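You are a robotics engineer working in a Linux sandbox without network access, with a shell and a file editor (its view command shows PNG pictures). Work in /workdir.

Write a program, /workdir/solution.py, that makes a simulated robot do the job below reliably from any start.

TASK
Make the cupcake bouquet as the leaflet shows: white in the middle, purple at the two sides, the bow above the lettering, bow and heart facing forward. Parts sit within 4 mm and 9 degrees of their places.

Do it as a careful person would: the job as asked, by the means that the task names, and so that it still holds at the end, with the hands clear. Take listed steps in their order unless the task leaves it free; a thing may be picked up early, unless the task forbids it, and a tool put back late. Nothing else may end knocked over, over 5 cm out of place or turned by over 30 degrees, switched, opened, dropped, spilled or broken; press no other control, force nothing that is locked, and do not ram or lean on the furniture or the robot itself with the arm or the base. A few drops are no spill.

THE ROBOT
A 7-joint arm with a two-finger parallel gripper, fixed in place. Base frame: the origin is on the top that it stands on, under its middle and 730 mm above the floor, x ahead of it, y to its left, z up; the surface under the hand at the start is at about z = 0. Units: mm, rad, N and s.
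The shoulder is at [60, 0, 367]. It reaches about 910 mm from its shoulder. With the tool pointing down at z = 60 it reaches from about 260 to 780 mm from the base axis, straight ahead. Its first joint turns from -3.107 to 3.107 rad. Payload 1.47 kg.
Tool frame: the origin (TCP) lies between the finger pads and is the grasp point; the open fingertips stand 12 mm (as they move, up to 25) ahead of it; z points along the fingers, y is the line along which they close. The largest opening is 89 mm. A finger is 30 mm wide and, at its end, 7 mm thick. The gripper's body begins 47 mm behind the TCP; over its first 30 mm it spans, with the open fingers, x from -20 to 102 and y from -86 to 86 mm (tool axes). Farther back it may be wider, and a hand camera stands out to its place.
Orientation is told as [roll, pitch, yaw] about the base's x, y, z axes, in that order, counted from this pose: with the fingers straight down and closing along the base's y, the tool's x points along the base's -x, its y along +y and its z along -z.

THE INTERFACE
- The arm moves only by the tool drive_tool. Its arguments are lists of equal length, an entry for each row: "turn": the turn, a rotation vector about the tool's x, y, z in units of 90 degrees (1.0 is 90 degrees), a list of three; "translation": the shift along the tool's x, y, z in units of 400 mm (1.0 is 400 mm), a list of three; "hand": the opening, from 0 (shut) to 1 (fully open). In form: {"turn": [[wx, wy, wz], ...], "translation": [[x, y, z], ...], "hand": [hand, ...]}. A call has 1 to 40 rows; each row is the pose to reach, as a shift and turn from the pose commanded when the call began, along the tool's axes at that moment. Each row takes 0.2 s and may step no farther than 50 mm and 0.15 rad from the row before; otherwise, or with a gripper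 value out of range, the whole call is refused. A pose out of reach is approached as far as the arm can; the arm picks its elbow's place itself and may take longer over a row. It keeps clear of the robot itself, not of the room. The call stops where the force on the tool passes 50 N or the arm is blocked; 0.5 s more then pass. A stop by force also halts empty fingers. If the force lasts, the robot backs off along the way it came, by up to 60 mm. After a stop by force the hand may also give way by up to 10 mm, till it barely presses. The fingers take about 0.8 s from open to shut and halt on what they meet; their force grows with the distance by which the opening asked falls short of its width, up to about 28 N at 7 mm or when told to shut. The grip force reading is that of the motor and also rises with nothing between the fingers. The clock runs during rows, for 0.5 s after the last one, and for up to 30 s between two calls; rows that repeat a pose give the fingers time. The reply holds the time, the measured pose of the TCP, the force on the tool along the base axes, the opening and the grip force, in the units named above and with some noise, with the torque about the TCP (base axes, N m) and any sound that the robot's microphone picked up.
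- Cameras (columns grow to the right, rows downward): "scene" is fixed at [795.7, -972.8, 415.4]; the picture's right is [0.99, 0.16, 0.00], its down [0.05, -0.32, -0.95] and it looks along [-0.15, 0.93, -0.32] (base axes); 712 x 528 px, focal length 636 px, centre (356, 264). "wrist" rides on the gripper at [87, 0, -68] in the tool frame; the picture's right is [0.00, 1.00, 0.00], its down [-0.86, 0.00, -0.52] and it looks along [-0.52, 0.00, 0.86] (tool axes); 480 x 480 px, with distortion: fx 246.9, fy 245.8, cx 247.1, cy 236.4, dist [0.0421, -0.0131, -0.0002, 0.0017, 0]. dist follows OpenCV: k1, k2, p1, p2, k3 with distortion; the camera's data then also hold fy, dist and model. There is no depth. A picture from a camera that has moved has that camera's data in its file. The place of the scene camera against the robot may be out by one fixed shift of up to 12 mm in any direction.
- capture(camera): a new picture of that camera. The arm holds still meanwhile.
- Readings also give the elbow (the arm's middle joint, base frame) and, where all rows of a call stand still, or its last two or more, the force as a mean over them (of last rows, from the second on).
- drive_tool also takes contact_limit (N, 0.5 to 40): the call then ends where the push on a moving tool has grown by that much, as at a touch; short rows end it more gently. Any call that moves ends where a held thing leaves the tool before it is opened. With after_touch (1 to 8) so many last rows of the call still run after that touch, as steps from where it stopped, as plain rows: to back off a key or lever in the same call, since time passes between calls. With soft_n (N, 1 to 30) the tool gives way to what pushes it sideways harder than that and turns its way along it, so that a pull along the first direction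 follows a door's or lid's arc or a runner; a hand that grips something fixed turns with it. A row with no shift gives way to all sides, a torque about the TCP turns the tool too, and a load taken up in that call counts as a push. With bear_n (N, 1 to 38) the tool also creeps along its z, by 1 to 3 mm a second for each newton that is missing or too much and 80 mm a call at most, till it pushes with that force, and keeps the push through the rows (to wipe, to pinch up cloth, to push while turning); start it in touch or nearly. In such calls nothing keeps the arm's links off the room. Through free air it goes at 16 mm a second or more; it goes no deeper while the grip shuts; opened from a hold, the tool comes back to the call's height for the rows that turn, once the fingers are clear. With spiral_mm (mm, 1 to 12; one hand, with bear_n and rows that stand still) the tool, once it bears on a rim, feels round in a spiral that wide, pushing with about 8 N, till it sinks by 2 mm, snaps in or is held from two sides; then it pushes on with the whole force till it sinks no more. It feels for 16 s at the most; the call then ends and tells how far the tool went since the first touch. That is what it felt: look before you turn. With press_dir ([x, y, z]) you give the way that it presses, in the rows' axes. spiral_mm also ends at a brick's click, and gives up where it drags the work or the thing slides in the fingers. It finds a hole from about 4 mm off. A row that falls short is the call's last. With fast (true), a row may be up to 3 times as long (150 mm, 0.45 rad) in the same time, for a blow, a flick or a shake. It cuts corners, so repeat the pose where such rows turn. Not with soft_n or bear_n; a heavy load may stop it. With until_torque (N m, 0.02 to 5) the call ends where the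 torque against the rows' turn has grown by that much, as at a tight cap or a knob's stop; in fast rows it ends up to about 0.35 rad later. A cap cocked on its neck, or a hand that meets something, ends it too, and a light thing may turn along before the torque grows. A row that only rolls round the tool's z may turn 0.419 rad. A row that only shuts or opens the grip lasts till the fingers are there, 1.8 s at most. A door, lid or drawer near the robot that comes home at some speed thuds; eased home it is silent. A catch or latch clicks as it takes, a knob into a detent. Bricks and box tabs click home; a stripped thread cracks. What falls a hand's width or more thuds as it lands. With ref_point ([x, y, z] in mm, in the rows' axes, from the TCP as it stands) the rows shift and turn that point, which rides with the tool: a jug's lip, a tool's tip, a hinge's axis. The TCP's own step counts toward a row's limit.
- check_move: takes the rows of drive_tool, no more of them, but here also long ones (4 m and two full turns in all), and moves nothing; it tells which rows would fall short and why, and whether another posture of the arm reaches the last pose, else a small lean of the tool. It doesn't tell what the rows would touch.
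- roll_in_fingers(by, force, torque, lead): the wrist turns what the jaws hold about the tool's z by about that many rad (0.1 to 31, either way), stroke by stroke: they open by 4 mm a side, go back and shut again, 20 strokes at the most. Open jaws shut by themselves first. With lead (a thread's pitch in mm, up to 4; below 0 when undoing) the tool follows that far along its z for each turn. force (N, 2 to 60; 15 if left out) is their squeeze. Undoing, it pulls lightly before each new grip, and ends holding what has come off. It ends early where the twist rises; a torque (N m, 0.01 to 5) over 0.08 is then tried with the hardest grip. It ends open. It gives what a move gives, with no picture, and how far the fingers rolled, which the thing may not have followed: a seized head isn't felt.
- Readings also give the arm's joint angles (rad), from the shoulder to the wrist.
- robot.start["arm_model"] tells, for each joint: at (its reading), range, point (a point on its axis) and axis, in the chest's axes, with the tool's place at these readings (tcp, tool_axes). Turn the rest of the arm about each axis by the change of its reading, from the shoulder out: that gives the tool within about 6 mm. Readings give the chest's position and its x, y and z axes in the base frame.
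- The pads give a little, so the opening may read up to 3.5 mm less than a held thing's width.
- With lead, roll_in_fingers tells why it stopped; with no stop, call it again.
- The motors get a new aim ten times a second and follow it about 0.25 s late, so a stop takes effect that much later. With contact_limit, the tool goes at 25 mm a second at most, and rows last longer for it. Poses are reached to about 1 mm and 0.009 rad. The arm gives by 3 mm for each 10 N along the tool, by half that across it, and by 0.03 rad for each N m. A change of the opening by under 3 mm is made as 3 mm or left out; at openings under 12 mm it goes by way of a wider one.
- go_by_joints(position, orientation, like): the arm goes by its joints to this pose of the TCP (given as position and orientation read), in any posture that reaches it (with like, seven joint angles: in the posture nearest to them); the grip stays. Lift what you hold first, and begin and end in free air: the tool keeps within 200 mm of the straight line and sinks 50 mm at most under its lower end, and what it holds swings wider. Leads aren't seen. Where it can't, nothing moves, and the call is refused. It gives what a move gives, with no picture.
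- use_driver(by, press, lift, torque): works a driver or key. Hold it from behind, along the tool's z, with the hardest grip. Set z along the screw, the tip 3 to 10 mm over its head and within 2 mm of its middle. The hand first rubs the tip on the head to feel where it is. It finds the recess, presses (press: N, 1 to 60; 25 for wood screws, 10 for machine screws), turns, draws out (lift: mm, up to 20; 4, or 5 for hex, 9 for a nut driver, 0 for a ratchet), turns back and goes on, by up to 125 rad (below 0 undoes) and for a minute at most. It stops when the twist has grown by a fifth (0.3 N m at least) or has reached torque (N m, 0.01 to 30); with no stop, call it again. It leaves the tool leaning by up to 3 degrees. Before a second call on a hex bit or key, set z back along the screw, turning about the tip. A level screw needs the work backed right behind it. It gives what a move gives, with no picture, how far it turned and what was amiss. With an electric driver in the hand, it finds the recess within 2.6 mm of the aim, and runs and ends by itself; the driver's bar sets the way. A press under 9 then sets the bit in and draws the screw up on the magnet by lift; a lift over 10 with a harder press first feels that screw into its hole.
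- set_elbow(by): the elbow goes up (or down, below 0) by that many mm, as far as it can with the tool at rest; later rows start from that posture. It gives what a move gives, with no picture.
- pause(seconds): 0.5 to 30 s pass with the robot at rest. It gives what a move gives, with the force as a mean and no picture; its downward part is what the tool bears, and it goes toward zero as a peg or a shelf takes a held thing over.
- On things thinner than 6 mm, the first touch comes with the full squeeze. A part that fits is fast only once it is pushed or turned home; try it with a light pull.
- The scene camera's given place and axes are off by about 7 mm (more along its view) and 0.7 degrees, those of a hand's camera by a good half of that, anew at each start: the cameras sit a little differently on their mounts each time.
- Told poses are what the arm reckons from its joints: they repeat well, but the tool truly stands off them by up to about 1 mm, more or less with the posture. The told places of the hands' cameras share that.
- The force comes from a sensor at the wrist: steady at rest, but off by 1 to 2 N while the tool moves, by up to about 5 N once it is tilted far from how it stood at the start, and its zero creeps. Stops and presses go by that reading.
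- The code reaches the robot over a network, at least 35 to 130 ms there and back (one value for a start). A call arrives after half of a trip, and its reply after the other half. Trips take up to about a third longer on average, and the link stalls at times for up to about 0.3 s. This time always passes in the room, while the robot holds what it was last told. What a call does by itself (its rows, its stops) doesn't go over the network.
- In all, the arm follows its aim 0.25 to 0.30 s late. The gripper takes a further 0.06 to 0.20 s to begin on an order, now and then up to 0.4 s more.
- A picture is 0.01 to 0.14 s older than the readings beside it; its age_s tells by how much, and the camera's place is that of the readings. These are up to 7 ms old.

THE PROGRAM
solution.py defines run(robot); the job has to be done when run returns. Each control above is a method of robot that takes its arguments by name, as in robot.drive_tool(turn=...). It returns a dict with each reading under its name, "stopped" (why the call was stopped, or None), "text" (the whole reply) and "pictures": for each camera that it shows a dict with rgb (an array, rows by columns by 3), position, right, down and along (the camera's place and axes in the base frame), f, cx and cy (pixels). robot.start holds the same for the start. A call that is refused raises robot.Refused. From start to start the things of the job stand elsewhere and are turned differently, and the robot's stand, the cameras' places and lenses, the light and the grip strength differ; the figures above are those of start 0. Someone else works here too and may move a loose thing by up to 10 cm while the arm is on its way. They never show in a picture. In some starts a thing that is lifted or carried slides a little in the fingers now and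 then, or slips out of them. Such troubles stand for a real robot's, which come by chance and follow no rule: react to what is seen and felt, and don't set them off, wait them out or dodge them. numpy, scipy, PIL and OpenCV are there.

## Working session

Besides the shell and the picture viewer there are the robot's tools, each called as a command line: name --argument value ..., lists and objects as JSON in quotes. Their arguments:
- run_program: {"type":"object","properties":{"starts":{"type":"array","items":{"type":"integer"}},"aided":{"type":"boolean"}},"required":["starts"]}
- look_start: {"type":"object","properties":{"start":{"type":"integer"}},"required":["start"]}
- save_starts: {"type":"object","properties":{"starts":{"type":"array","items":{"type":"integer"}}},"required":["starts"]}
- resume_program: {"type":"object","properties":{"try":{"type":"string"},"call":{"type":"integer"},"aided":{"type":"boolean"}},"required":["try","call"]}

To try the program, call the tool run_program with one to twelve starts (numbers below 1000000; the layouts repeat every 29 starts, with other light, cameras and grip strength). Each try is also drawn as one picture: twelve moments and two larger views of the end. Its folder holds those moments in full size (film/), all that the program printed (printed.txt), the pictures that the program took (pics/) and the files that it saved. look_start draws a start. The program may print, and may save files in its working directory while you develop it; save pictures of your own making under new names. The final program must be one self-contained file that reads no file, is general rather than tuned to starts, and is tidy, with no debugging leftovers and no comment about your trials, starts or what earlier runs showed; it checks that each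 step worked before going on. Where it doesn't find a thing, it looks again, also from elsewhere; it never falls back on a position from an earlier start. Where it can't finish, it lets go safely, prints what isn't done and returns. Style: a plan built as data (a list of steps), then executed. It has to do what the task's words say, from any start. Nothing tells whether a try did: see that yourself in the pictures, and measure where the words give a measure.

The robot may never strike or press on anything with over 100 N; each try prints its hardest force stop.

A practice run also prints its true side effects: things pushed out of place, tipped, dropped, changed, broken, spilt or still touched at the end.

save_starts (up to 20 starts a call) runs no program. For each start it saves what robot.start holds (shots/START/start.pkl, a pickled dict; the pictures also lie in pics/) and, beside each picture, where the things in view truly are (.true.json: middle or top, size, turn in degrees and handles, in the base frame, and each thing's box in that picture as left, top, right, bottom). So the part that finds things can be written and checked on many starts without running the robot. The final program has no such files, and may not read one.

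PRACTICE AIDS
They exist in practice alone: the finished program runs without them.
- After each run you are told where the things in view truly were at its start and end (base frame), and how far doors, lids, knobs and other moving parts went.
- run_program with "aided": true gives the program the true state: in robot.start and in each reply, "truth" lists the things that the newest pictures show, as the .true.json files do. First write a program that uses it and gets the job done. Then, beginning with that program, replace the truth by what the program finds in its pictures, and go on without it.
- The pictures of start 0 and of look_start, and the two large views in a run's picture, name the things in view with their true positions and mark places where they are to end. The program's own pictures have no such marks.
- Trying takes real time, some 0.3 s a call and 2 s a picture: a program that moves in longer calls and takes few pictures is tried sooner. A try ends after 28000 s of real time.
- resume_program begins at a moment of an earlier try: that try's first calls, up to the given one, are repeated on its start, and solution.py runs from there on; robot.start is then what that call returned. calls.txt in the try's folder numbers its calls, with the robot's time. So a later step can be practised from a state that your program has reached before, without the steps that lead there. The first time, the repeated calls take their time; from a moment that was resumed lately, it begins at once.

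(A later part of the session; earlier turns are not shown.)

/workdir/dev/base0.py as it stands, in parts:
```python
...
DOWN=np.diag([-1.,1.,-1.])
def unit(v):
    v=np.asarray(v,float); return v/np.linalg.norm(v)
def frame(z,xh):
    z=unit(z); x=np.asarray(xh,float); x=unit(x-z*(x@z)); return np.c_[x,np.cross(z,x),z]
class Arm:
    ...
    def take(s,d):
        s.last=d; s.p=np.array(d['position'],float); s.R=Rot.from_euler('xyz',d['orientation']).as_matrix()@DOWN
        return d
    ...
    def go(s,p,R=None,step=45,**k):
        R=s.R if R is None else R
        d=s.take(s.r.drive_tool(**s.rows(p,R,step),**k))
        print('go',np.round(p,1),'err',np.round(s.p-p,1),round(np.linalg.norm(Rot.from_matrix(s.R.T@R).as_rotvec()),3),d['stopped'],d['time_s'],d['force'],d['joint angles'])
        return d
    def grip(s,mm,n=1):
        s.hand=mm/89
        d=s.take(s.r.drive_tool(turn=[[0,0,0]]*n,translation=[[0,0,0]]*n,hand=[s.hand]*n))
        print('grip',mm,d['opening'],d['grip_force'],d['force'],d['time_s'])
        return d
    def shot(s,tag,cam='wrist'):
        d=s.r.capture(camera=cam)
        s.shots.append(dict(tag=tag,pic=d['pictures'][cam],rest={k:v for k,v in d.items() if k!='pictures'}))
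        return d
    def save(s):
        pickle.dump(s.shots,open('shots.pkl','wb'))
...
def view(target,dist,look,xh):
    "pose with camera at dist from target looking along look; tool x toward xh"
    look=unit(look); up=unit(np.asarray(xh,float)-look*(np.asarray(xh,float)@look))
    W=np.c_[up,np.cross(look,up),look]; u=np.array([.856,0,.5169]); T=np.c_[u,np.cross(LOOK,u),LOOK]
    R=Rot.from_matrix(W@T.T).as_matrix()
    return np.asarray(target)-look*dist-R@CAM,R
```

```bash
cd /workdir; cat > dev/sheet.py <<'E'
import sys,pickle,numpy as np,cv2
def sheet(ims,cols,out,scale=1.0,labels=None):
    ims=[cv2.resize(i,None,fx=scale,fy=scale,interpolation=cv2.INTER_CUBIC) for i in ims]
    h=max(i.shape[0] for i in ims); w=max(i.shape[1] for i in ims)
    rows=-(-len(ims)//cols); M=np.zeros((rows*h,cols*w,3),np.uint8)
    for k,i in enumerate(ims):
        i=np.ascontiguousarray(i)
        cv2.putText(i,str(labels[k] if labels else k),(4,14),0,0.5,(255,255,0),1)
        M[k//cols*h:k//cols*h+i.shape[0],k%cols*w:k%cols*w+i.shape[1]]=i
    cv2.imwrite(out,M[...,::-1])
if __name__=='__main__':
    S=pickle.load(open(sys.argv[1]+'/shots.pkl','rb'))
    idx=eval(sys.argv[2]) if len(sys.argv)>2 else range(len(S))
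    idx=[i for i in idx if i<len(S)]
    sheet([S[i]['pic']['rgb'] for i in idx],int(sys.argv[3]) if len(sys.argv)>3 else 4,'/workdir/v/s.png',float(sys.argv[4]) if len(sys.argv)>4 else 1,[f"{i} {S[i]['tag']}" for i in idx])
E
python3 dev/sheet.py runs/003_start0 "[1,2,5,6,8,9]" 3 1.3
```

```text
(no output)
```

View /workdir/v/s.png

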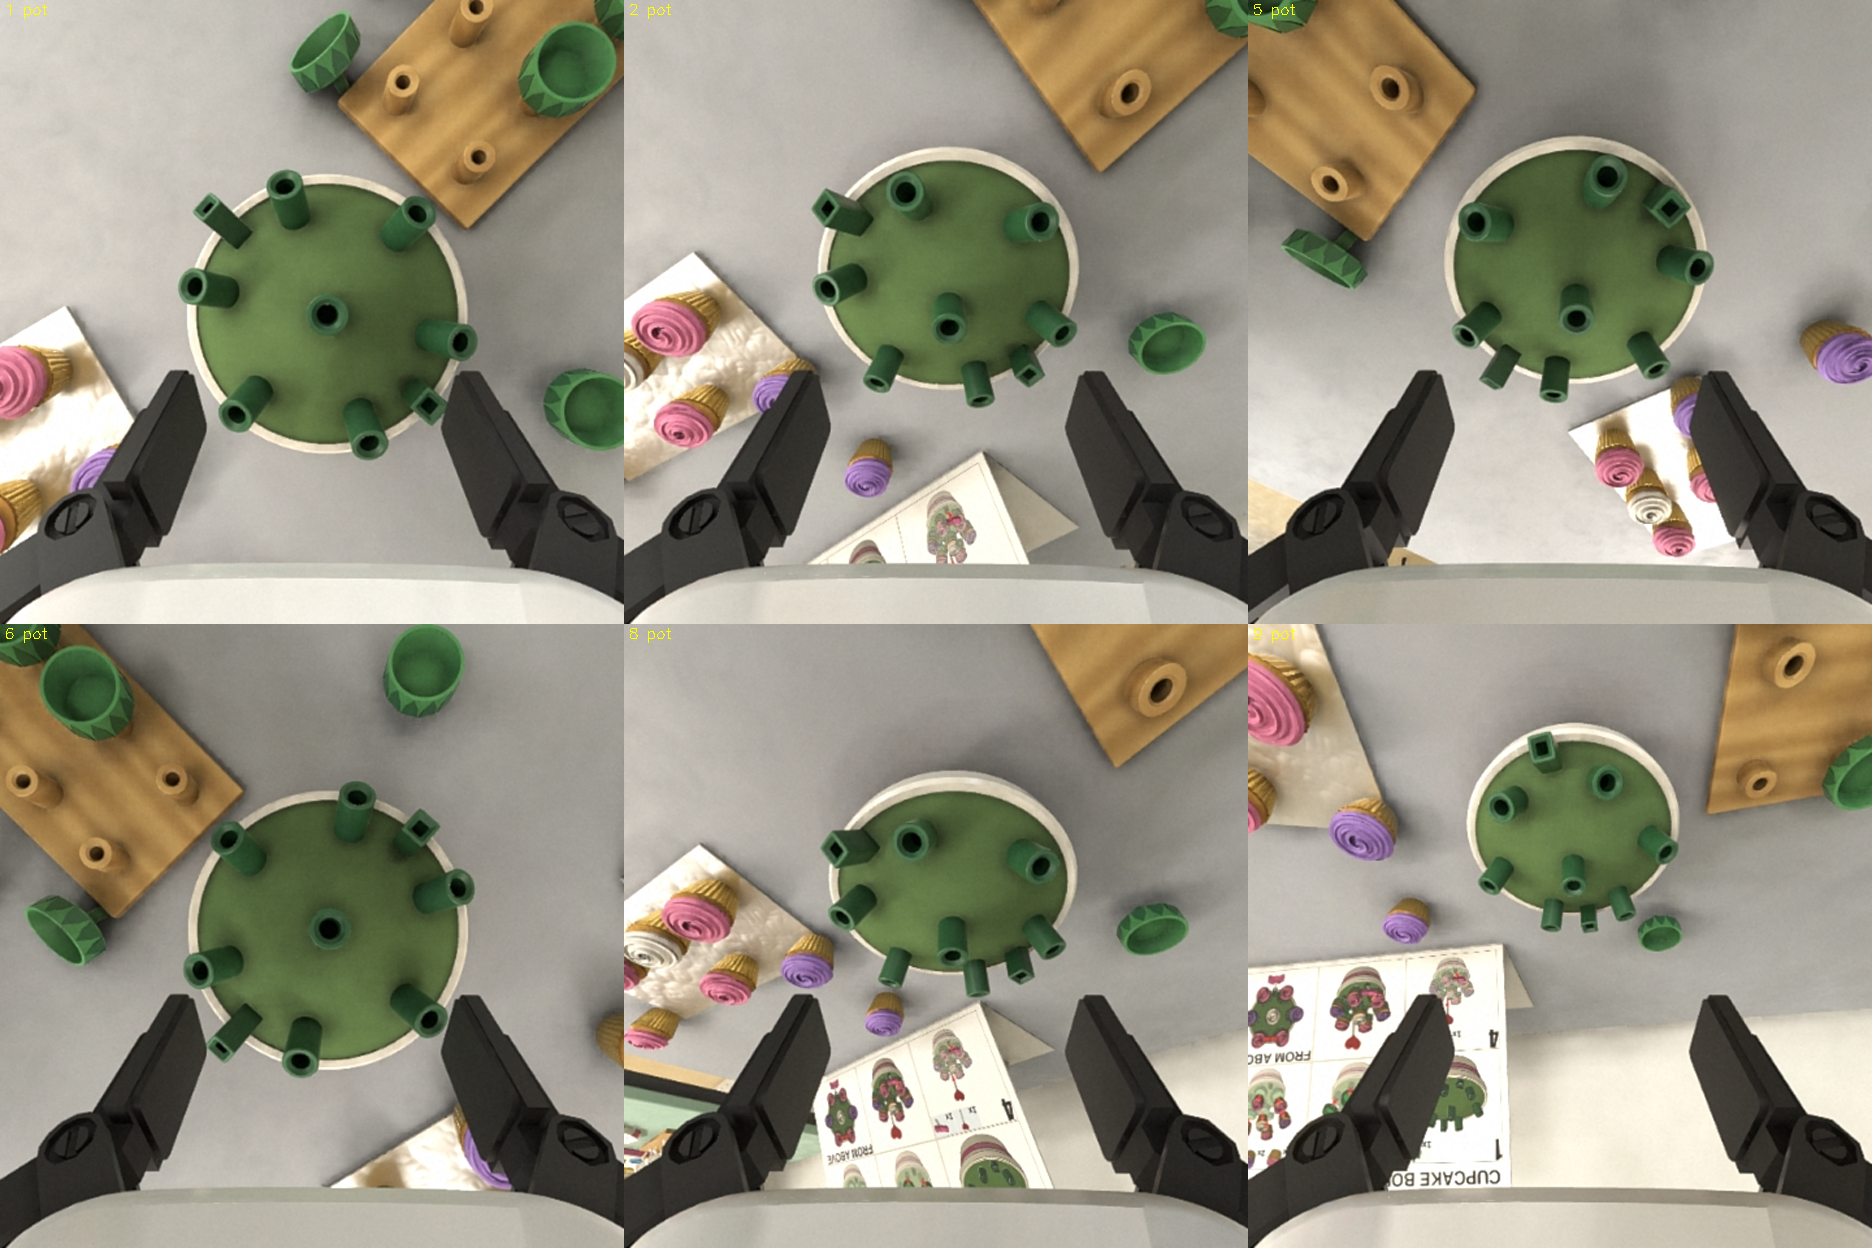

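```bash
cd /workdir; cat > dev/k.py <<'E'
import pickle,numpy as np
from scipy.spatial.transform import Rotation as Rot
np.set_printoptions(precision=3,suppress=True,linewidth=150)
for s in [0,3,5]:
    d=pickle.load(open(f'shots/{s}/start.pkl','rb')); m=d['arm_model']
    P=np.array(m['point']+[m['tcp']]);A=np.array(m['axis']);T=np.array(m['tool_axes'])
    for i in range(7):
        R=Rot.from_rotvec(-m['at'][i]*A[i]).as_matrix()
        P[i+1:]=(P[i+1:]-P[i])@R.T+P[i]; A[i+1:]=A[i+1:]@R.T; T=T@R.T
    print(P,A,T,m['range'])
for s in range(29):
    d=pickle.load(open(f'shots/{s}/start.pkl','rb')); w=d['pictures']['wrist']
    R=Rot.from_euler('xyz',d['orientation']).as_matrix()@np.diag([-1,1,-1])
    print(s,d['joint angles'],d['elbow'],R.T@(w['position']-d['position']),R.T@w['along'],w['f'],w['fy'],w['cx'],w['cy'],w['dist'],w['rgb'].shape)
E
python3 dev/k.py
```

```text
[[ 60.      0.      0.   ]
 [ 60.      0.      0.   ]
 [ 60.032   0.006 293.011]
 [112.558   0.025 293.053]
 [ 35.146   0.001 635.619]
 [ 35.146   0.001 635.619]
 [-40.741   0.01  732.621]
 [-40.71   -0.095 882.421]] [[ 0.  0.  1.]
 [ 0.  1.  0.]
 [ 0. -0.  1.]
 [ 0.  1.  0.]
 [ 0. -0.  1.]
 [ 0.  1.  0.]
 [ 0. -0.  1.]] [[-1.  0.  0.]
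 [-0. -1. -0.]
 [ 0. -0.  1.]] [[-3.05433, 3.05433], [-2.02458, 2.05949], [-3.05433, 3.05433], [-0.05236, 3.15905], [-3.05433, 3.05433], [-1.65806, 3.10669], [-3.05433, 3.05433]]
[[ 60.      0.      0.   ]
 [ 60.      0.      0.   ]
 [ 59.999  -0.03  293.006]
 [112.522  -0.004 292.996]
 [ 34.988   0.004 635.479]
 [ 34.988   0.004 635.479]
 [-41.038   0.011 732.48 ]
 [-41.008   0.025 882.28 ]] [[ 0.  0.  1.]
 [ 0.  1.  0.]
 [-0.  0.  1.]
 [ 0.  1. -0.]
 [-0.  0.  1.]
 [ 0.  1. -0.]
 [-0. -0.  1.]] [[-1.  0. -0.]
 [-0. -1. -0.]
 [-0. -0.  1.]] [[-3.05433, 3.05433], [-2.02458, 2.05949], [-3.05433, 3.05433], [-0.05236, 3.15905], [-3.05433, 3.05433], [-1.65806, 3.10669], [-3.05433, 3.05433]]
[[ 60.      0.      0.   ]
 [ 60.      0.      0.   ]
 [ 59.954   0.038 293.083]
 [112.473  -0.054 293.071]
 [ 35.001   0.006 635.589]
 [ 35.001   0.006 635.589]
 [-40.994   0.001 732.612]
 [-41.03   -0.041 882.412]] [[ 0.  0.  1.]
 [ 0.  1.  0.]
 [-0. -0.  1.]
 [ 0.  1. -0.]
 [-0.  0.  1.]
 [ 0.  1. -0.]
 [-0.  0.  1.]] [[-1.  0. -0.]
 [-0. -1.  0.]
 [-0.  0.  1.]] [[-3.05433, 3.05433], [-2.02458, 2.05949], [-3.05433, 3.05433], [-0.05236, 3.15905], [-3.05433, 3.05433], [-1.65806, 3.10669], [-3.05433, 3.05433]]
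0 [1.593, -0.752, -1.126, 2.169, -0.675, 1.401, -2.403] [112.0, -183.0, 596.0] [ 86.301   0.427 -67.1  ] [-0.517  0.001  0.856] 246.9 245.8 247.1 236.4 [ 0.042 -0.013 -0.     0.002  0.   ] (480, 480, 3)
1 [1.36, -0.74, -1.105, 2.314, -0.679, 1.29, -2.536] [68.0, -185.6, 599.2] [ 86.4   0.2 -67.3] [-0.518 -0.001  0.855] 246.9 245.8 247.1 236.4 [ 0.042 -0.013 -0.     0.002  0.   ] (480, 480, 3)
2 [-1.85, -0.908, 1.197, 2.21, 0.834, 1.435, 2.145] [167.0, 197.0, 562.1] [ 86.9     0.074 -67.2  ] [-0.517  0.001  0.856] 246.9 245.8 247.1 236.4 [ 0.042 -0.013 -0.     0.002  0.   ] (480, 480, 3)
3 [1.524, 0.145, 0.096, 1.981, -0.017, 1.016, -1.513] [59.0, 94.1, 649.2] [ 86.5   0.4 -67. ] [-0.516  0.     0.856] 246.9 245.8 247.1 236.4 [ 0.042 -0.013 -0.     0.002  0.   ] (480, 480, 3)
4 [1.532, -0.791, -1.138, 2.178, -0.712, 1.414, -2.463] [100.1, -193.9, 589.0] [ 86.435   0.241 -66.927] [-0.517 -0.     0.856] 246.9 245.8 247.1 236.4 [ 0.042 -0.013 -0.     0.002  0.   ] (480, 480, 3)
5 [-1.272, 0.068, -0.033, 1.864, 0.002, 1.21, 1.834] [80.1, -69.9, 656.0] [ 85.9  -0.2 -67. ] [-0.517  0.     0.856] 246.9 245.8 247.1 236.4 [ 0.042 -0.013 -0.     0.002  0.   ] (480, 480, 3)
6 [1.637, -0.593, -1.155, 2.251, -0.578, 1.218, -2.365] [117.9, -143.1, 622.0] [ 87.     -0.126 -67.4  ] [-0.516 -0.002  0.857] 246.9 245.8 247.1 236.4 [ 0.042 -0.013 -0.     0.002  0.   ] (480, 480, 3)
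7 [0.609, -0.07, 0.108, 2.224, 0.009, 0.984, -2.429] [82.9, 22.9, 663.1] [ 86.266   0.234 -67.172] [-0.517  0.     0.856] 246.9 245.8 247.1 236.4 [ 0.042 -0.013 -0.     0.002  0.   ] (480, 480, 3)
8 [1.143, -0.276, 0.122, 2.189, 0.035, 1.229, -1.892] [42.0, -24.0, 663.1] [ 86.9    -0.008 -67.   ] [-0.517  0.001  0.856] 246.9 245.8 247.1 236.4 [ 0.042 -0.013 -0.     0.002  0.   ] (480, 480, 3)
9 [1.005, -0.471, -0.428, 2.506, -0.215, 1.077, -2.424] [30.0, -87.9, 650.0] [ 87.067   0.27  -66.974] [-0.518  0.001  0.856] 246.9 245.8 247.1 236.4 [ 0.042 -0.013 -0.     0.002  0.   ] (480, 480, 3)
10 [-1.496, -0.384, 0.096, 2.37, 0.04, 1.154, 1.717] [60.0, 62.0, 657.9] [ 86.3    -0.262 -67.4  ] [-0.517  0.002  0.856] 246.9 245.8 247.1 236.4 [ 0.042 -0.013 -0.     0.002  0.   ] (480, 480, 3)
11 [0.56, 0.042, 0.12, 1.93, -0.005, 1.169, -2.457] [111.0, 38.9, 658.0] [ 86.3   0.  -67. ] [-0.518 -0.001  0.855] 246.9 245.8 247.1 236.4 [ 0.042 -0.013 -0.     0.002  0.   ] (480, 480, 3)
12 [0.621, 0.061, 0.127, 1.96, -0.009, 1.121, -2.391] [112.9, 45.9, 656.1] [ 86.9   0.3 -67.2] [-0.517 -0.001  0.856] 246.9 245.8 247.1 236.4 [ 0.042 -0.013 -0.     0.002  0.   ] (480, 480, 3)
13 [-0.855, -0.227, 0.058, 2.196, 0.014, 1.173, 2.337] [53.0, 13.1, 664.0] [ 86.8  -0.4 -66.8] [-0.517  0.001  0.856] 246.9 245.8 247.1 236.4 [ 0.042 -0.013 -0.     0.002  0.   ] (480, 480, 3)
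14 [0.394, 0.045, 0.159, 1.998, -0.009, 1.1, -2.585] [117.0, 32.9, 656.9] [ 86.5   0.4 -67.1] [-0.516  0.     0.856] 246.9 245.8 247.1 236.4 [ 0.042 -0.013 -0.     0.002  0.   ] (480, 480, 3)
15 [0.187, 0.087, 0.356, 2.068, -0.037, 0.991, -2.581] [130.1, 31.9, 655.0] [ 86.6   0.3 -67.2] [-0.517 -0.     0.856] 246.9 245.8 247.1 236.4 [ 0.042 -0.013 -0.     0.002  0.   ] (480, 480, 3)
16 [-1.52, -0.314, 0.073, 2.388, 0.026, 1.07, 1.681] [62.1, 41.0, 662.0] [ 86.1     0.134 -67.2  ] [-0.516 -0.002  0.856] 246.9 245.8 247.1 236.4 [ 0.042 -0.013 -0.     0.002  0.   ] (480, 480, 3)
17 [1.62, -0.731, -1.122, 2.168, -0.66, 1.393, -2.379] [115.9, -176.0, 599.8] [ 86.4     0.466 -67.001] [-0.517 -0.001  0.856] 246.9 245.8 247.1 236.4 [ 0.042 -0.013 -0.     0.002  0.   ] (480, 480, 3)
18 [-1.072, -0.22, 0.592, 2.061, 0.127, 1.265, 2.609] [75.0, 32.9, 662.2] [ 86.701  -0.427 -67.3  ] [-0.517 -0.001  0.856] 246.9 245.8 247.1 236.4 [ 0.042 -0.013 -0.     0.002  0.   ] (480, 480, 3)
19 [1.623, -0.478, -1.204, 2.325, -0.513, 1.061, -2.412] [115.0, -115.0, 636.2] [ 86.9  -0.2 -67. ] [-0.517  0.001  0.856] 246.9 245.8 247.1 236.4 [ 0.042 -0.013 -0.     0.002  0.   ] (480, 480, 3)
20 [-1.442, 0.154, -0.045, 1.899, 0.009, 1.087, 1.649] [70.2, -96.0, 649.0] [ 86.3   0.2 -66.9] [-0.518 -0.001  0.856] 246.9 245.8 247.1 236.4 [ 0.042 -0.013 -0.     0.002  0.   ] (480, 480, 3)
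21 [-0.428, -0.12, -0.208, 2.009, -0.024, 1.25, 2.515] [70.2, -16.0, 664.0] [ 86.765   0.474 -67.074] [-0.517 -0.     0.856] 246.9 245.8 247.1 236.4 [ 0.042 -0.013 -0.     0.002  0.   ] (480, 480, 3)
22 [-0.925, 0.077, 0.41, 2.058, -0.037, 1.012, 2.644] [119.1, -44.2, 655.0] [ 86.765   0.426 -67.175] [-0.517 -0.     0.856] 246.9 245.8 247.1 236.4 [ 0.042 -0.013 -0.     0.002  0.   ] (480, 480, 3)
23 [1.433, -0.852, -1.044, 2.354, -0.726, 1.374, -2.384] [76.9, -208.0, 580.0] [ 87.    0.  -67.3] [-0.517  0.001  0.856] 246.9 245.8 247.1 236.4 [ 0.042 -0.013 -0.     0.002  0.   ] (480, 480, 3)
24 [1.47, -0.302, 0.056, 2.403, 0.019, 1.037, -1.628] [52.8, -37.1, 662.2] [ 86.4     0.134 -67.1  ] [-0.518 -0.002  0.856] 246.9 245.8 247.1 236.4 [ 0.042 -0.013 -0.     0.002  0.   ] (480, 480, 3)
25 [-1.515, -0.009, 0.017, 2.065, 0.0, 1.084, 1.646] [63.9, -50.0, 661.1] [ 86.7     0.266 -67.201] [-0.517  0.001  0.856] 246.9 245.8 247.1 236.4 [ 0.042 -0.013 -0.     0.002  0.   ] (480, 480, 3)
26 [1.592, -0.637, -1.237, 2.142, -0.623, 1.299, -2.525] [113.0, -159.0, 613.2] [ 86.833   0.66  -67.226] [-0.518  0.001  0.855] 246.9 245.8 247.1 236.4 [ 0.042 -0.013 -0.     0.002  0.   ] (480, 480, 3)
27 [-1.827, -0.77, 1.094, 2.087, 0.668, 1.494, 2.201] [151.9, 169.0, 593.9] [ 86.9     0.274 -66.7  ] [-0.516 -0.001  0.857] 246.9 245.8 247.1 236.4 [ 0.042 -0.013 -0.     0.002  0.   ] (480, 480, 3)
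28 [1.648, -0.641, -1.134, 2.213, -0.599, 1.288, -2.351] [119.0, -153.0, 615.0] [ 86.135   0.    -67.228] [-0.518 -0.     0.855] 246.9 245.8 247.1 236.4 [ 0.042 -0.013 -0.     0.002  0.   ] (480, 480, 3)
```

```bash
cd /workdir; cat > dev/kin0.py <<'E'
SHOULDER=np.array([60.,0,367]); UPPER=np.array([52.5,0,293]); FORE=np.array([-77.5,0,342.5]); HAND=np.array([-76.,0,246.8])
FLIP=np.diag([-1.,-1,1])
QLO=np.array([-3.054,-2.024,-3.054,-0.052,-3.054,-1.658,-3.054]); QHI=np.array([3.054,2.059,3.054,3.159,3.054,3.106,3.054])
def rz(a):
    a=np.asarray(a,float);M=np.zeros(a.shape+(3,3));c,s=np.cos(a),np.sin(a)
    M[...,0,0]=c;M[...,1,1]=c;M[...,0,1]=-s;M[...,1,0]=s;M[...,2,2]=1;return M
def ry(a):
    a=np.asarray(a,float);M=np.zeros(a.shape+(3,3));c,s=np.cos(a),np.sin(a)
    M[...,0,0]=c;M[...,2,2]=c;M[...,0,2]=s;M[...,2,0]=-s;M[...,1,1]=1;return M
def wrap(a): return (a+np.pi)%(2*np.pi)-np.pi
def fk(q):
    q=np.asarray(q,float)
    R3=rz(q[...,0])@ry(q[...,1])@rz(q[...,2]); E=SHOULDER+R3@UPPER
    R4=R3@ry(q[...,3]); W=E+R4@FORE
    R6=R4@rz(q[...,4])@ry(q[...,5])
    return W+R6@HAND,R6@rz(q[...,6])@FLIP,E,W
def ik_all(p,R,n=180):
    q7=np.linspace(-3,3,n); R6=R@FLIP@rz(-q7); v=p-R6@HAND-SHOULDER
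    a,b=np.linalg.norm(UPPER),np.linalg.norm(FORE)
    with np.errstate(invalid='ignore'):
        q4=0.39983+np.arccos(((v*v).sum(1)-a*a-b*b)/(2*a*b))
        v4=ry(-q4)@UPPER+FORE; v6=np.einsum('nji,nj->ni',R6,v)
        s=np.arcsin(-v6[:,1]/v4[:,0]); out=[]
        for q5 in (s,wrap(np.pi-s)):
            q6=wrap(np.arctan2(v4[:,0]*np.cos(q5),v4[:,2])-np.arctan2(v6[:,0],v6[:,2]))
            R3=R6@ry(-q6)@rz(-q5)@ry(-q4)
            for g in (1,-1):
                out.append(np.c_[np.arctan2(g*R3[:,1,2],g*R3[:,0,2]),g*np.arccos(R3[:,2,2]),np.arctan2(g*R3[:,2,1],-g*R3[:,2,0]),q4,q5,q6,q7])
    Q=np.vstack(out); return Q[((Q>QLO+.05)&(Q<QHI-.05)).all(1)]
def ik(p,R):
    Q=ik_all(np.asarray(p,float),R)
    if not len(Q): return None
    c=Q[:,2]**2+0.2*Q[:,4]**2+0.05*Q[:,6]**2
    return Q[np.argmin(c)]
def jgo(s,p,R):
    q=ik(p,R)
    if q is None: print('noik',p); return None
    t0=s.last['time_s']; q0=np.array(s.last['joint angles'])
    try: d=s.take(s.r.go_by_joints(position=list(map(float,p)),orientation=Rot.from_matrix(R@DOWN).as_euler('xyz').tolist(),like=q.tolist()))
    except s.r.Refused as e: print('refused',np.round(p),e); return None
    print('jgo',np.round(p,1),'err',np.round(s.p-p,1),round(np.linalg.norm(Rot.from_matrix(s.R.T@R).as_rotvec()),3),d['stopped'],round(d['time_s']-t0,1),'dq',np.abs(q-q0).max().round(2),d['force'],np.round(q,2),np.round(d['joint angles']-q,2))
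    return d
Arm.jgo=jgo
E
cat > dev/e2.py <<'E'
def run(robot):
    a=Arm(robot)
    T=robot.start['truth']
    sc=robot.start['pictures']['scene']
    p=np.array([540,470,330.]); dirn=unit(np.r_[(sc['position']-p)[:2],0])
    side=np.cross([0,0,1],dirn)
    z=unit(np.cross(side,unit(sc['position']-p-[0,0,60]))); z=z if z[2]<0 else -z
    d=a.jgo(p,frame([0,0,-1],dirn)); print(d['text'])
    for o in [89,60,50,30,12,0]:
        a.grip(o); a.shot(f'g{o}','scene'); a.shot(f'g{o}')
    a.grip(89)
    a.jgo(p,frame([0,0,-1],side)); a.shot('side','scene')
    a.grip(0); a.shot('side0','scene'); a.grip(89)
    bow=np.array([718,216,80.]); n=np.array([-1,1,0.])/2**.5; u=np.array([1,1,0.])/2**.5
    for tgt,look,dist in [(bow+u*40,-n*1+[0,0,-.4]+u*.2,170),(bow+u*40,[0,0,-1]+u*.7,230),(bow+u*40,n+[0,0,-.4]+u*.2,170),(bow+u*40,u+[0,0,-.5],230),
          ([553,379,20],[.5,.7,-.5],160),([553,379,20],[.2,.3,-1],160),([406,-228,25],[.6,-.7,-.8],170),([406,-228,25],[0,0,-1],170),([258,-375,25],[.3,-.9,-.6],170),([600,-300,130],[.7,-.7,-.6],230)]:
        look=unit(look)
        p,R=view(np.array(tgt,float),dist,look,[0,0,1] if look[2]>-.99 else [1,0,0])
        if p[2]<60: p[2]=60
        if ik(p,R) is None:
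            p,R=view(np.array(tgt,float),dist,look,np.cross(look,[0,0,1]))
        if ik(p,R) is None: print('skip');continue
        print(R[:,2])
        a.jgo(np.r_[p[:2],300],R) and a.go(p,R); a.shot('o'); a.go(np.r_[a.p[:2],300])
    print([t for t in a.last['truth'] if 'cup' not in t['name']])
    a.save()
E
cat dev/base0.py dev/kin0.py dev/e2.py > solution.py; python3 - <<'E'
exec(open('/workdir/solution.py').read())
d=pickle.load(open('/workdir/shots/12/start.pkl','rb'))
print(fk(d['joint angles'])[:2],d['position']); print(ik(d['position'],DOWN))
bow=np.array([718,216,80.]); n=np.array([-1,1,0.])/2**.5; u=np.array([1,1,0.])/2**.5
for tgt,look,dist in [(bow+u*40,-n*1+[0,0,-.4]+u*.2,170),(bow+u*40,[0,0,-1]+u*.7,230),(bow+u*40,n+[0,0,-.4]+u*.2,170),(bow+u*40,u+[0,0,-.5],230),
          ([553,379,20],[.5,.7,-.5],160),([553,379,20],[.2,.3,-1],160),([406,-228,25],[.6,-.7,-.8],170),([406,-228,25],[0,0,-1],170),([258,-375,25],[.3,-.9,-.6],170),([600,-300,130],[.7,-.7,-.6],230)]:
    look=unit(look)
    p,R=view(np.array(tgt,float),dist,look,[0,0,1] if look[2]>-.99 else [1,0,0]); print(p.round(),R[:,2].round(2),ik(p,R))
E
```

```text
(array([418.97875709, 330.99164097, 330.39699764]), array([[-9.99999355e-01, -1.08596976e-03,  3.32939223e-04],
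       [-1.08604105e-03,  9.99999387e-01, -2.14022279e-04],
       [-3.32706598e-04, -2.14383727e-04, -9.99999922e-01]])) [419.2, 331.0, 330.2]
[ 7.37307144e-01  6.12950575e-02  7.43145227e-03  1.95962836e+00
 -5.05581632e-04  1.12067097e+00 -2.39664804e+00]
[683. 287.  68.] [ 0.82 -0.55  0.17] [ 1.01189396  1.57172243 -0.4101569   1.01545116 -1.4173817   1.38245073
  2.56424581]
[672. 170. 161.] [ 0.65  0.65 -0.4 ] [-5.67239138e-02  9.43631441e-01 -2.72394579e-04  1.88425484e+00
 -9.83553043e-01 -9.60867633e-01  2.84916201e-01]
[789. 181.  68.] [-0.55  0.82  0.17] None
[654. 152. 102.] [0.7  0.7  0.08] [ 0.04253043  1.52695635 -0.12705607  1.43042351 -0.72494617 -1.59870797
  0.21787709]
[513. 323.  15.] [0.58 0.81 0.02] [ 0.279843    1.68298006  0.1056378   1.56816583 -0.68077782 -1.60697342
 -0.15083799]
[522. 332.  60.] [ 0.43  0.65 -0.63] [ 0.34289646  0.9423589   0.04115956  2.17438806 -0.60529475 -0.84952444
 -0.01675978]
[ 356. -170.   39.] [ 0.64 -0.75 -0.17] [ 0.42287501  1.60341655 -0.156707    2.43133412  1.14015386 -1.58530239
  0.88826816]
[ 367. -228.   92.] [ 0.52  0.   -0.86] [-1.20191193  0.45866975  0.0945582   2.69157092 -1.07344833 -0.50920925
 -0.05027933]
[ 233. -301.   27.] [ 0.32 -0.95 -0.02] [ 1.83006901  2.00799099 -0.1593538   2.64899677  0.2657622   0.03191663
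  2.73184358]
[ 509. -209.  162.] [ 0.71 -0.71 -0.  ] [ 0.2089697   1.19518874 -0.30959543  2.31829537  0.82902004 -1.58701001
  0.45251397]
```

```bash
cd /workdir; cat >> dev/kin0.py <<'E'
def bestview(tgt,dist,look,zmin=90):
    look=unit(look); e=unit(np.cross(look,[0.1,0.02,1])); f=np.cross(look,e); best=None
    for t in np.arange(0,6.28,.26):
        p,R=view(np.array(tgt,float),dist,look,e*np.cos(t)+f*np.sin(t))
        q=ik(p,R)
        if q is None or p[2]<zmin or ik(np.r_[p[:2],300],R) is None: continue
        c=R[2,2]+.3*abs(q[2])
        if best is None or c<best[0]: best=(c,p,R)
    return best
E
cat > dev/e2.py <<'E'
bow=np.array([718,216,80.]); n=np.array([-1,1,0.])/2**.5; u=np.array([1,1,0.])/2**.5
VIEWS=[(bow+u*40,-n*1+[0,0,-.5]+u*.3,180),(bow+u*40,[0,0,-1]+u*.5,230),(bow+u*40,n+[0,0,-.5]+u*.3,180),(bow+u*40,u+[0,0,-.7],230),
          ([553,379,20],[.7,-.3,-.5],170),([553,379,20],[.2,.3,-1],170),([301,-144,25],[-.6,-.3,-.5],180),([406,-228,25],[0,0,-1],170),([600,-300,130],[.7,-.7,-.6],260)]
def run(robot):
    a=Arm(robot)
    sc=robot.start['pictures']['scene']
    p=np.array([570,450,300.]); dirn=unit(np.r_[(sc['position']-p)[:2],0])
    side=np.cross([0,0,1],dirn)
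    d=a.jgo(p,frame([0,0,-1],dirn)); print(d['text'])
    for o in [89,60,50,30,12,0]:
        a.grip(o); a.shot(f'g{o}','scene'); a.shot(f'g{o}')
    a.grip(89)
    a.jgo(p,frame([0,0,-1],side)); a.shot('side','scene')
    a.grip(0); a.shot('side0','scene'); a.grip(89)
    for tgt,look,dist in VIEWS:
        b=bestview(tgt,dist,look,70)
        if b is None: print('skip');continue
        _,p,R=b
        a.jgo(np.r_[p[:2],300],R) and a.go(p,R); d=a.shot('o'); a.go(np.r_[a.p[:2],300])
        print([t for t in d['truth'] if 'cup' not in t['name']])
    a.save()
E
cat dev/base0.py dev/kin0.py dev/e2.py > solution.py; python3 - <<'E'
exec(open('/workdir/solution.py').read())
for tgt,look,dist in VIEWS:
    b=bestview(tgt,dist,look,70)
    print(b and (b[1].round(),b[2][:,2].round(2),b[2][:,0].round(2),ik(b[1],b[2]).round(2)))
E
```

```text
(array([702., 272., 149.]), array([ 0.46, -0.3 , -0.83]), array([-0.77,  0.34, -0.55]), array([ 0.6 ,  0.85, -0.12,  1.44, -0.7 ,  0.7 , -1.66]))
(array([717., 238., 209.]), array([ 0.12, -0.18, -0.98]), array([-0.41, -0.91,  0.11]), array([ 0.45,  0.92, -0.06,  1.03, -0.18,  1.16,  2.46]))
(array([751., 183., 141.]), array([ 0.  ,  0.68, -0.73]), array([ 0.83, -0.41, -0.38]), array([-0.03,  1.12,  0.17,  1.01,  0.68,  1.09,  0.28]))
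(array([683., 192., 184.]), array([ 0.37,  0.22, -0.91]), array([-0.52, -0.76, -0.39]), array([ 0.3 ,  0.56, -0.  ,  1.87,  0.34,  0.31,  2.2 ]))
(array([523., 395.,  89.]), array([ 0.38, -0.21, -0.9 ]), array([-0.85,  0.29, -0.43]), array([ 0.91,  0.76, -0.11,  1.72, -0.63,  0.64, -1.46]))
(array([566., 387.,  96.]), array([-0.18, -0.11, -0.98]), array([-0.65, -0.73,  0.2 ]), array([ 0.67,  1.06, -0.03,  1.06,  0.05,  1.23,  2.93]))
(array([ 336., -129.,  102.]), array([-0.35, -0.15, -0.93]), array([ 0.81,  0.45, -0.38]), array([-0.26,  0.18, -0.05,  2.58, -0.37,  0.72, -0.49]))
(array([ 372., -207.,   92.]), array([ 0.44, -0.27, -0.86]), array([ 0.73, -0.45,  0.52]), array([-0.62,  0.41, -0.  ,  2.9 , -0.05, -0.72, -0.02]))
(array([ 522., -217.,  245.]), array([ 0.29, -0.37, -0.88]), array([-0.69,  0.56, -0.46]), array([-0.52,  0.05,  0.1 ,  2.38, -0.71,  0.35, -2.23]))
```

run_program --starts '[12]' --aided true

```text
start 12: the program ran to its end; ended at 82 s after 61 calls; force stops 0; side effects: none; picture: runs/004_start12/film.png
truly, at the start (base frame, mm): bouquet pot middle [470.0, -49.0, 59.0], turned 53.0 degrees; green stem cup middle [553.0, 379.0, 19.0], turned -124.0 degrees; green stem cup middle [477.0, 203.0, 19.0], turned -93.0 degrees; green stem cup middle [668.0, 166.0, 29.0], turned -135.0 degrees; green stem cup middle [566.0, 169.0, 29.0], turned -135.0 degrees; green stem cup middle [517.0, 119.0, 29.0], turned -135.0 degrees; green stem cup middle [643.0, -23.0, 19.0], turned 29.0 degrees; green stem cup middle [619.0, 117.0, 29.0], turned -135.0 degrees; white rose cupcake middle [223.0, -130.0, 28.0], turned 145.0 degrees; purple rose cupcake middle [258.0, -375.0, 24.0], turned 50.0 degrees; pink rose cupcake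 middle [262.0, -72.0, 28.0], turned -121.0 degrees; pink rose cupcake middle [152.0, -310.0, 26.0], turned -112.0 degrees; purple rose cupcake middle [301.0, -144.0, 28.0], turned 74.0 degrees; pink rose cupcake middle [183.0, -187.0, 28.0], turned 20.0 degrees; pink rose cupcake middle [406.0, -228.0, 24.0], turned -124.0 degrees; pink bow pick middle [718.0, 216.0, 55.0], turned -135.0 degrees
truly, at the end (base frame, mm): bouquet pot middle [470.0, -49.0, 59.0], turned 53.0 degrees; green stem cup middle [553.0, 379.0, 19.0], turned -124.0 degrees; green stem cup middle [477.0, 203.0, 19.0], turned -93.0 degrees; green stem cup middle [668.0, 166.0, 29.0], turned -135.0 degrees; green stem cup middle [566.0, 169.0, 29.0], turned -135.0 degrees; green stem cup middle [517.0, 119.0, 29.0], turned -135.0 degrees; green stem cup middle [643.0, -23.0, 19.0], turned 29.0 degrees; green stem cup middle [619.0, 117.0, 29.0], turned -135.0 degrees; white rose cupcake middle [223.0, -130.0, 28.0], turned 145.0 degrees; purple rose cupcake middle [258.0, -375.0, 24.0], turned 50.0 degrees; pink rose cupcake middle [262.0, -72.0, 28.0], turned -121.0 degrees; pink rose cupcake middle [152.0, -310.0, 26.0], turned -112.0 degrees; purple rose cupcake middle [301.0, -144.0, 28.0], turned 74.0 degrees; pink rose cupcake middle [183.0, -187.0, 28.0], turned 20.0 degrees; pink rose cupcake middle [406.0, -228.0, 24.0], turned -124.0 degrees; pink bow pick middle [718.0, 216.0, 55.0], turned -135.0 degrees
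ilt': 0, 'foot_top_z': [0.0, 30.0]}]
jgo [ 335.9 -128.6  300. ] err [-0.  -0.3 -0.5] 0.005 None 4.8 dq 3.58 [0.2, -0.2, -0.2] [-0.2  -0.28 -0.06  2.4  -0.25  1.35 -0.65] [ 0.02 -0.   -0.02  0.   -0.   -0.    0.  ]
go [ 335.9 -128.6  102.4] err [-1.3  0.8  0.2] 0.005 None 69.5 [0.2, 0.0, -0.1] [-0.194, 0.18, -0.106, 2.578, -0.349, 0.721, -0.497]
go [ 334.6 -127.8  300. ] err [ 0.1 -0.3  0.1] 0.003 None 71.3 [0.1, -0.2, 0.1] [-0.173, -0.288, -0.082, 2.398, -0.258, 1.354, -0.649]
[{'name': 'bouquet pot', 'centre': [470.0, -49.0, 59.0], 'size': [162.0, 168.0, 118.0], 'yaw': 53.0, 'tilt': 0, 'foot_top_z': [0.0, 118.0]}, {'name': 'pink bow pick', 'centre': [718.0, 216.0, 55.0], 'size': [56.0, 14.0, 93.0], 'yaw': -135.0, 'tilt': 0, 'foot_top_z': [8.0, 101.0]}]
jgo [ 372.5 -207.4  300. ] err [ 0.4  0.1 -0.4] 0.004 None 2.0 dq 1.03 [0.1, -0.3, 0.4] [-0.58 -0.62 -0.    2.9   0.05  0.32 -0.08] [ 0.01  0.   -0.01 -0.   -0.01  0.    0.01]
go [ 372.5 -207.4   91.8] err [ 0.6 -0.1 -0.2] 0.006 None 74.9 [0.0, -0.5, 0.0] [-0.325, 0.435, -0.312, 2.896, -0.204, -0.731, 0.171]
go [ 373.1 -207.5  300. ] err [-1.3 -0.7  0. ] 0.008 None 76.8 [0.1, -0.6, 0.0] [-0.648, -0.627, 0.079, 2.902, 0.18, 0.318, -0.171]
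[{'name': 'bouquet pot', 'centre': [470.0, -49.0, 59.0], 'size': [162.0, 168.0, 118.0], 'yaw': 53.0, 'tilt': 0, 'foot_top_z': [0.0, 118.0]}, {'name': 'pink bow pick', 'centre': [718.0, 216.0, 55.0], 'size': [56.0, 14.0, 93.0], 'yaw': -135.0, 'tilt': 0, 'foot_top_z': [8.0, 101.0]}]
jgo [ 522.5 -216.5  300. ] err [-0.2  0.1 -0.3] 0.002 None 3.3 dq 2.23 [-0.3, -0.5, 0.1] [-0.26 -0.06 -0.13  2.34 -0.54  0.48 -2.4 ] [-0.01  0.    0.01 -0.    0.    0.    0.  ]
go [ 522.5 -216.5  244.7] err [ 0.6  0.  -0.1] 0.003 None 81.1 [-0.3, -0.2, 0.3] [-0.284, 0.058, -0.138, 2.379, -0.684, 0.34, -2.244]
go [ 523.1 -216.5  300. ] err [-0.6  0.5 -0.6] 0.004 None 82.2 [-0.4, -0.6, 0.0] [-0.272, -0.058, -0.119, 2.344, -0.534, 0.483, -2.396]
[{'name': 'bouquet pot', 'centre': [470.0, -49.0, 59.0], 'size': [162.0, 168.0, 118.0], 'yaw': 53.0, 'tilt': 0, 'foot_top_z': [0.0, 118.0]}, {'name': 'pink bow pick', 'centre': [718.0, 216.0, 55.0], 'size': [56.0, 14.0, 93.0], 'yaw': -135.0, 'tilt': 0, 'foot_top_z': [8.0, 101.0]}, {'name': 'red heart pick', 'centre': [771.0, 269.0, 76.0], 'size': [50.0, 12.0, 136.0], 'yaw': -135.0, 'tilt': 0, 'foot_top_z': [8.0, 144.0]}, {'name': 'leaflet', 'centre': [523.0, -406.0, 133.0], 'size': [420.0, 193.0, 265.0], 'yaw': -131.0, 'tilt': 0, 'foot_top_z': [0.0, 265.0]}]
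```

```bash
cd /workdir; grep -v "^\[{" runs/004_start12/printed.txt | grep -v "^go" | cut -c1-250 | head -40; grep -o "{'name[^}]*}" runs/004_start12/printed.txt | sort -u;  python3 dev/sheet.py runs/004_start12 "range(14,23)" 3 1.3; cp v/s.png v/s1.png;  python3 dev/sheet.py runs/004_start12 "[0,4,8,12,13,5]" 3 1
```

```text
jgo [570. 450. 300.] err [ 0.3 -0.1 -0.7] 0.004 None 2.9 dq 1.9 [0.2, 0.0, 0.1] [ 0.74  0.84 -0.04  0.88  0.03  1.42 -0.49] [ 0.    0.   -0.   -0.01  0.    0.   -0.  ]
time_s: 2.9
position: [570.3, 449.9, 299.3]
orientation: [-0.002, -0.002, -1.941]
force: [0.2, 0.0, 0.1]
moment: [0.0, 0.03, 0.0]
opening: 88.8
grip_force: 0.1
joint angles: [0.742, 0.848, -0.04, 0.874, 0.031, 1.422, -0.49]
elbow: [248.9, 170.0, 520.8]
chest position: [-0.1, -0.1, 366.9]
chest axes: [[1.0, 0.0, 0.0], [0.0, 1.0, 0.0], [0.0, 0.0, 1.0]]
grip 89 88.8 0.1 [0.1, 0.0, 0.3] 3.7
grip 60 60.0 0.0 [0.2, 0.1, 0.4] 5.1
grip 50 50.0 0.0 [0.2, 0.0, 0.4] 6.2
grip 30 30.0 0.1 [0.3, 0.0, 0.1] 7.5
grip 12 12.0 0.0 [0.1, 0.1, 0.1] 8.8
grip 0 0.0 22.9 [0.0, 0.0, 0.1] 10.0
grip 89 88.8 0.0 [0.2, 0.0, 0.1] 11.7
jgo [570. 450. 300.] err [-0.3  0.3  0.3] 0.002 None 2.5 dq 1.54 [0.1, -0.2, 0.1] [ 0.69  0.84  0.06  0.88 -0.05  1.42 -2.03] [ 0.   -0.   -0.01  0.    0.   -0.   -0.  ]
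grip 0 0.0 21.1 [0.1, -0.2, 0.1] 16.1
grip 89 88.8 0.1 [0.1, -0.3, 0.1] 17.8
jgo [701.7 271.9 300. ] err [-0.4  1.  -0.1] 0.003 None 2.2 dq 0.55 [0.2, -0.5, 0.3] [ 0.59  0.63 -0.08  1.38 -0.59  0.94 -1.86] [-0.01  0.    0.02 -0.   -0.01  0.01  0.  ]
jgo [717.4 238.3 300. ] err [ 0.1 -0.1 -0.1] 0.003 None 5.6 dq 4.28 [0.2, -0.2, 0.1] [ 0.43  0.9  -0.02  0.81 -0.2   1.4   2.43] [ 0.02 -0.   -0.05  0.01  0.04 -0.01 -0.02]
jgo [751.1 183.2 300. ] err [ 0.6 -0.1 -0.9] 0.004 None 3.0 dq 1.96 [0.3, 0.1, -0.5] [-0.    0.92  0.08  0.92  0.71  1.33  0.45] [-0.01  0.01  0.02 -0.01 -0.02 -0.    0.01]
jgo [682.8 192.1 300. ] err [ 0.1 -0.  -0.4] 0.004 None 2.9 dq 1.87 [0.1, -0.2, 0.0] [ 0.28  0.37 -0.    1.8   0.21  0.56  2.33] [ 0.01  0.   -0.01  0.    0.02  0.   -0.01]
jgo [522.6 395.3 300. ] err [-0.  -0.1 -0.9] 0.003 None 5.5 dq 4.01 [0.6, -0.4, 0.2] [ 0.85  0.41 -0.01  1.64 -0.51  1.04 -1.69] [-0.02 -0.    0.03  0.   -0.01  0.    0.01]
jgo [566.  386.9 300. ] err [ 0.6 -0.1 -0.8] 0.006 None 6.0 dq 4.62 [-0.2, -0.3, -0.2] [ 0.68  0.94 -0.08  0.68  0.08  1.73  2.93] [ 0.03  0.01 -0.09 -0.01  0.07  0.01 -0.03]
jgo [ 335.9 -128.6  300. ] err [-0.  -0.3 -0.5] 0.005 None 4.8 dq 3.58 [0.2, -0.2, -0.2] [-0.2  -0.28 -0.06  2.4  -0.25  1.35 -0.65] [ 0.02 -0.   -0.02  0.   -0.   -0.    0.  ]
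jgo [ 372.5 -207.4  300. ] err [ 0.4  0.1 -0.4] 0.004 None 2.0 dq 1.03 [0.1, -0.3, 0.4] [-0.58 -0.62 -0.    2.9   0.05  0.32 -0.08] [ 0.01  0.   -0.01 -0.   -0.01  0.    0.01]
jgo [ 522.5 -216.5  300. ] err [-0.2  0.1 -0.3] 0.002 None 3.3 dq 2.23 [-0.3, -0.5, 0.1] [-0.26 -0.06 -0.13  2.34 -0.54  0.48 -2.4 ] [-0.01  0.    0.01 -0.    0.    0.    0.  ]
{'name': 'bouquet pot', 'centre': [470.0, -49.0, 59.0], 'size': [162.0, 168.0, 118.0], 'yaw': 53.0, 'tilt': 0, 'foot_top_z': [0.0, 118.0]}
{'name': 'leaflet', 'centre': [523.0, -406.0, 133.0], 'size': [420.0, 193.0, 265.0], 'yaw': -131.0, 'tilt': 0, 'foot_top_z': [0.0, 265.0]}
{'name': 'pink bow pick', 'centre': [718.0, 216.0, 55.0], 'size': [56.0, 14.0, 93.0], 'yaw': -135.0, 'tilt': 0, 'foot_top_z': [8.0, 101.0]}
{'name': 'red heart pick', 'centre': [771.0, 269.0, 76.0], 'size': [50.0, 12.0, 136.0], 'yaw': -135.0, 'tilt': 0, 'foot_top_z': [8.0, 144.0]}
{'name': 'stem board', 'centre': [642.0, 192.0, 15.0], 'size': [340.0, 140.0, 30.0], 'yaw': -135.0, 'tilt': 0, 'foot_top_z': [0.0, 30.0]}
```

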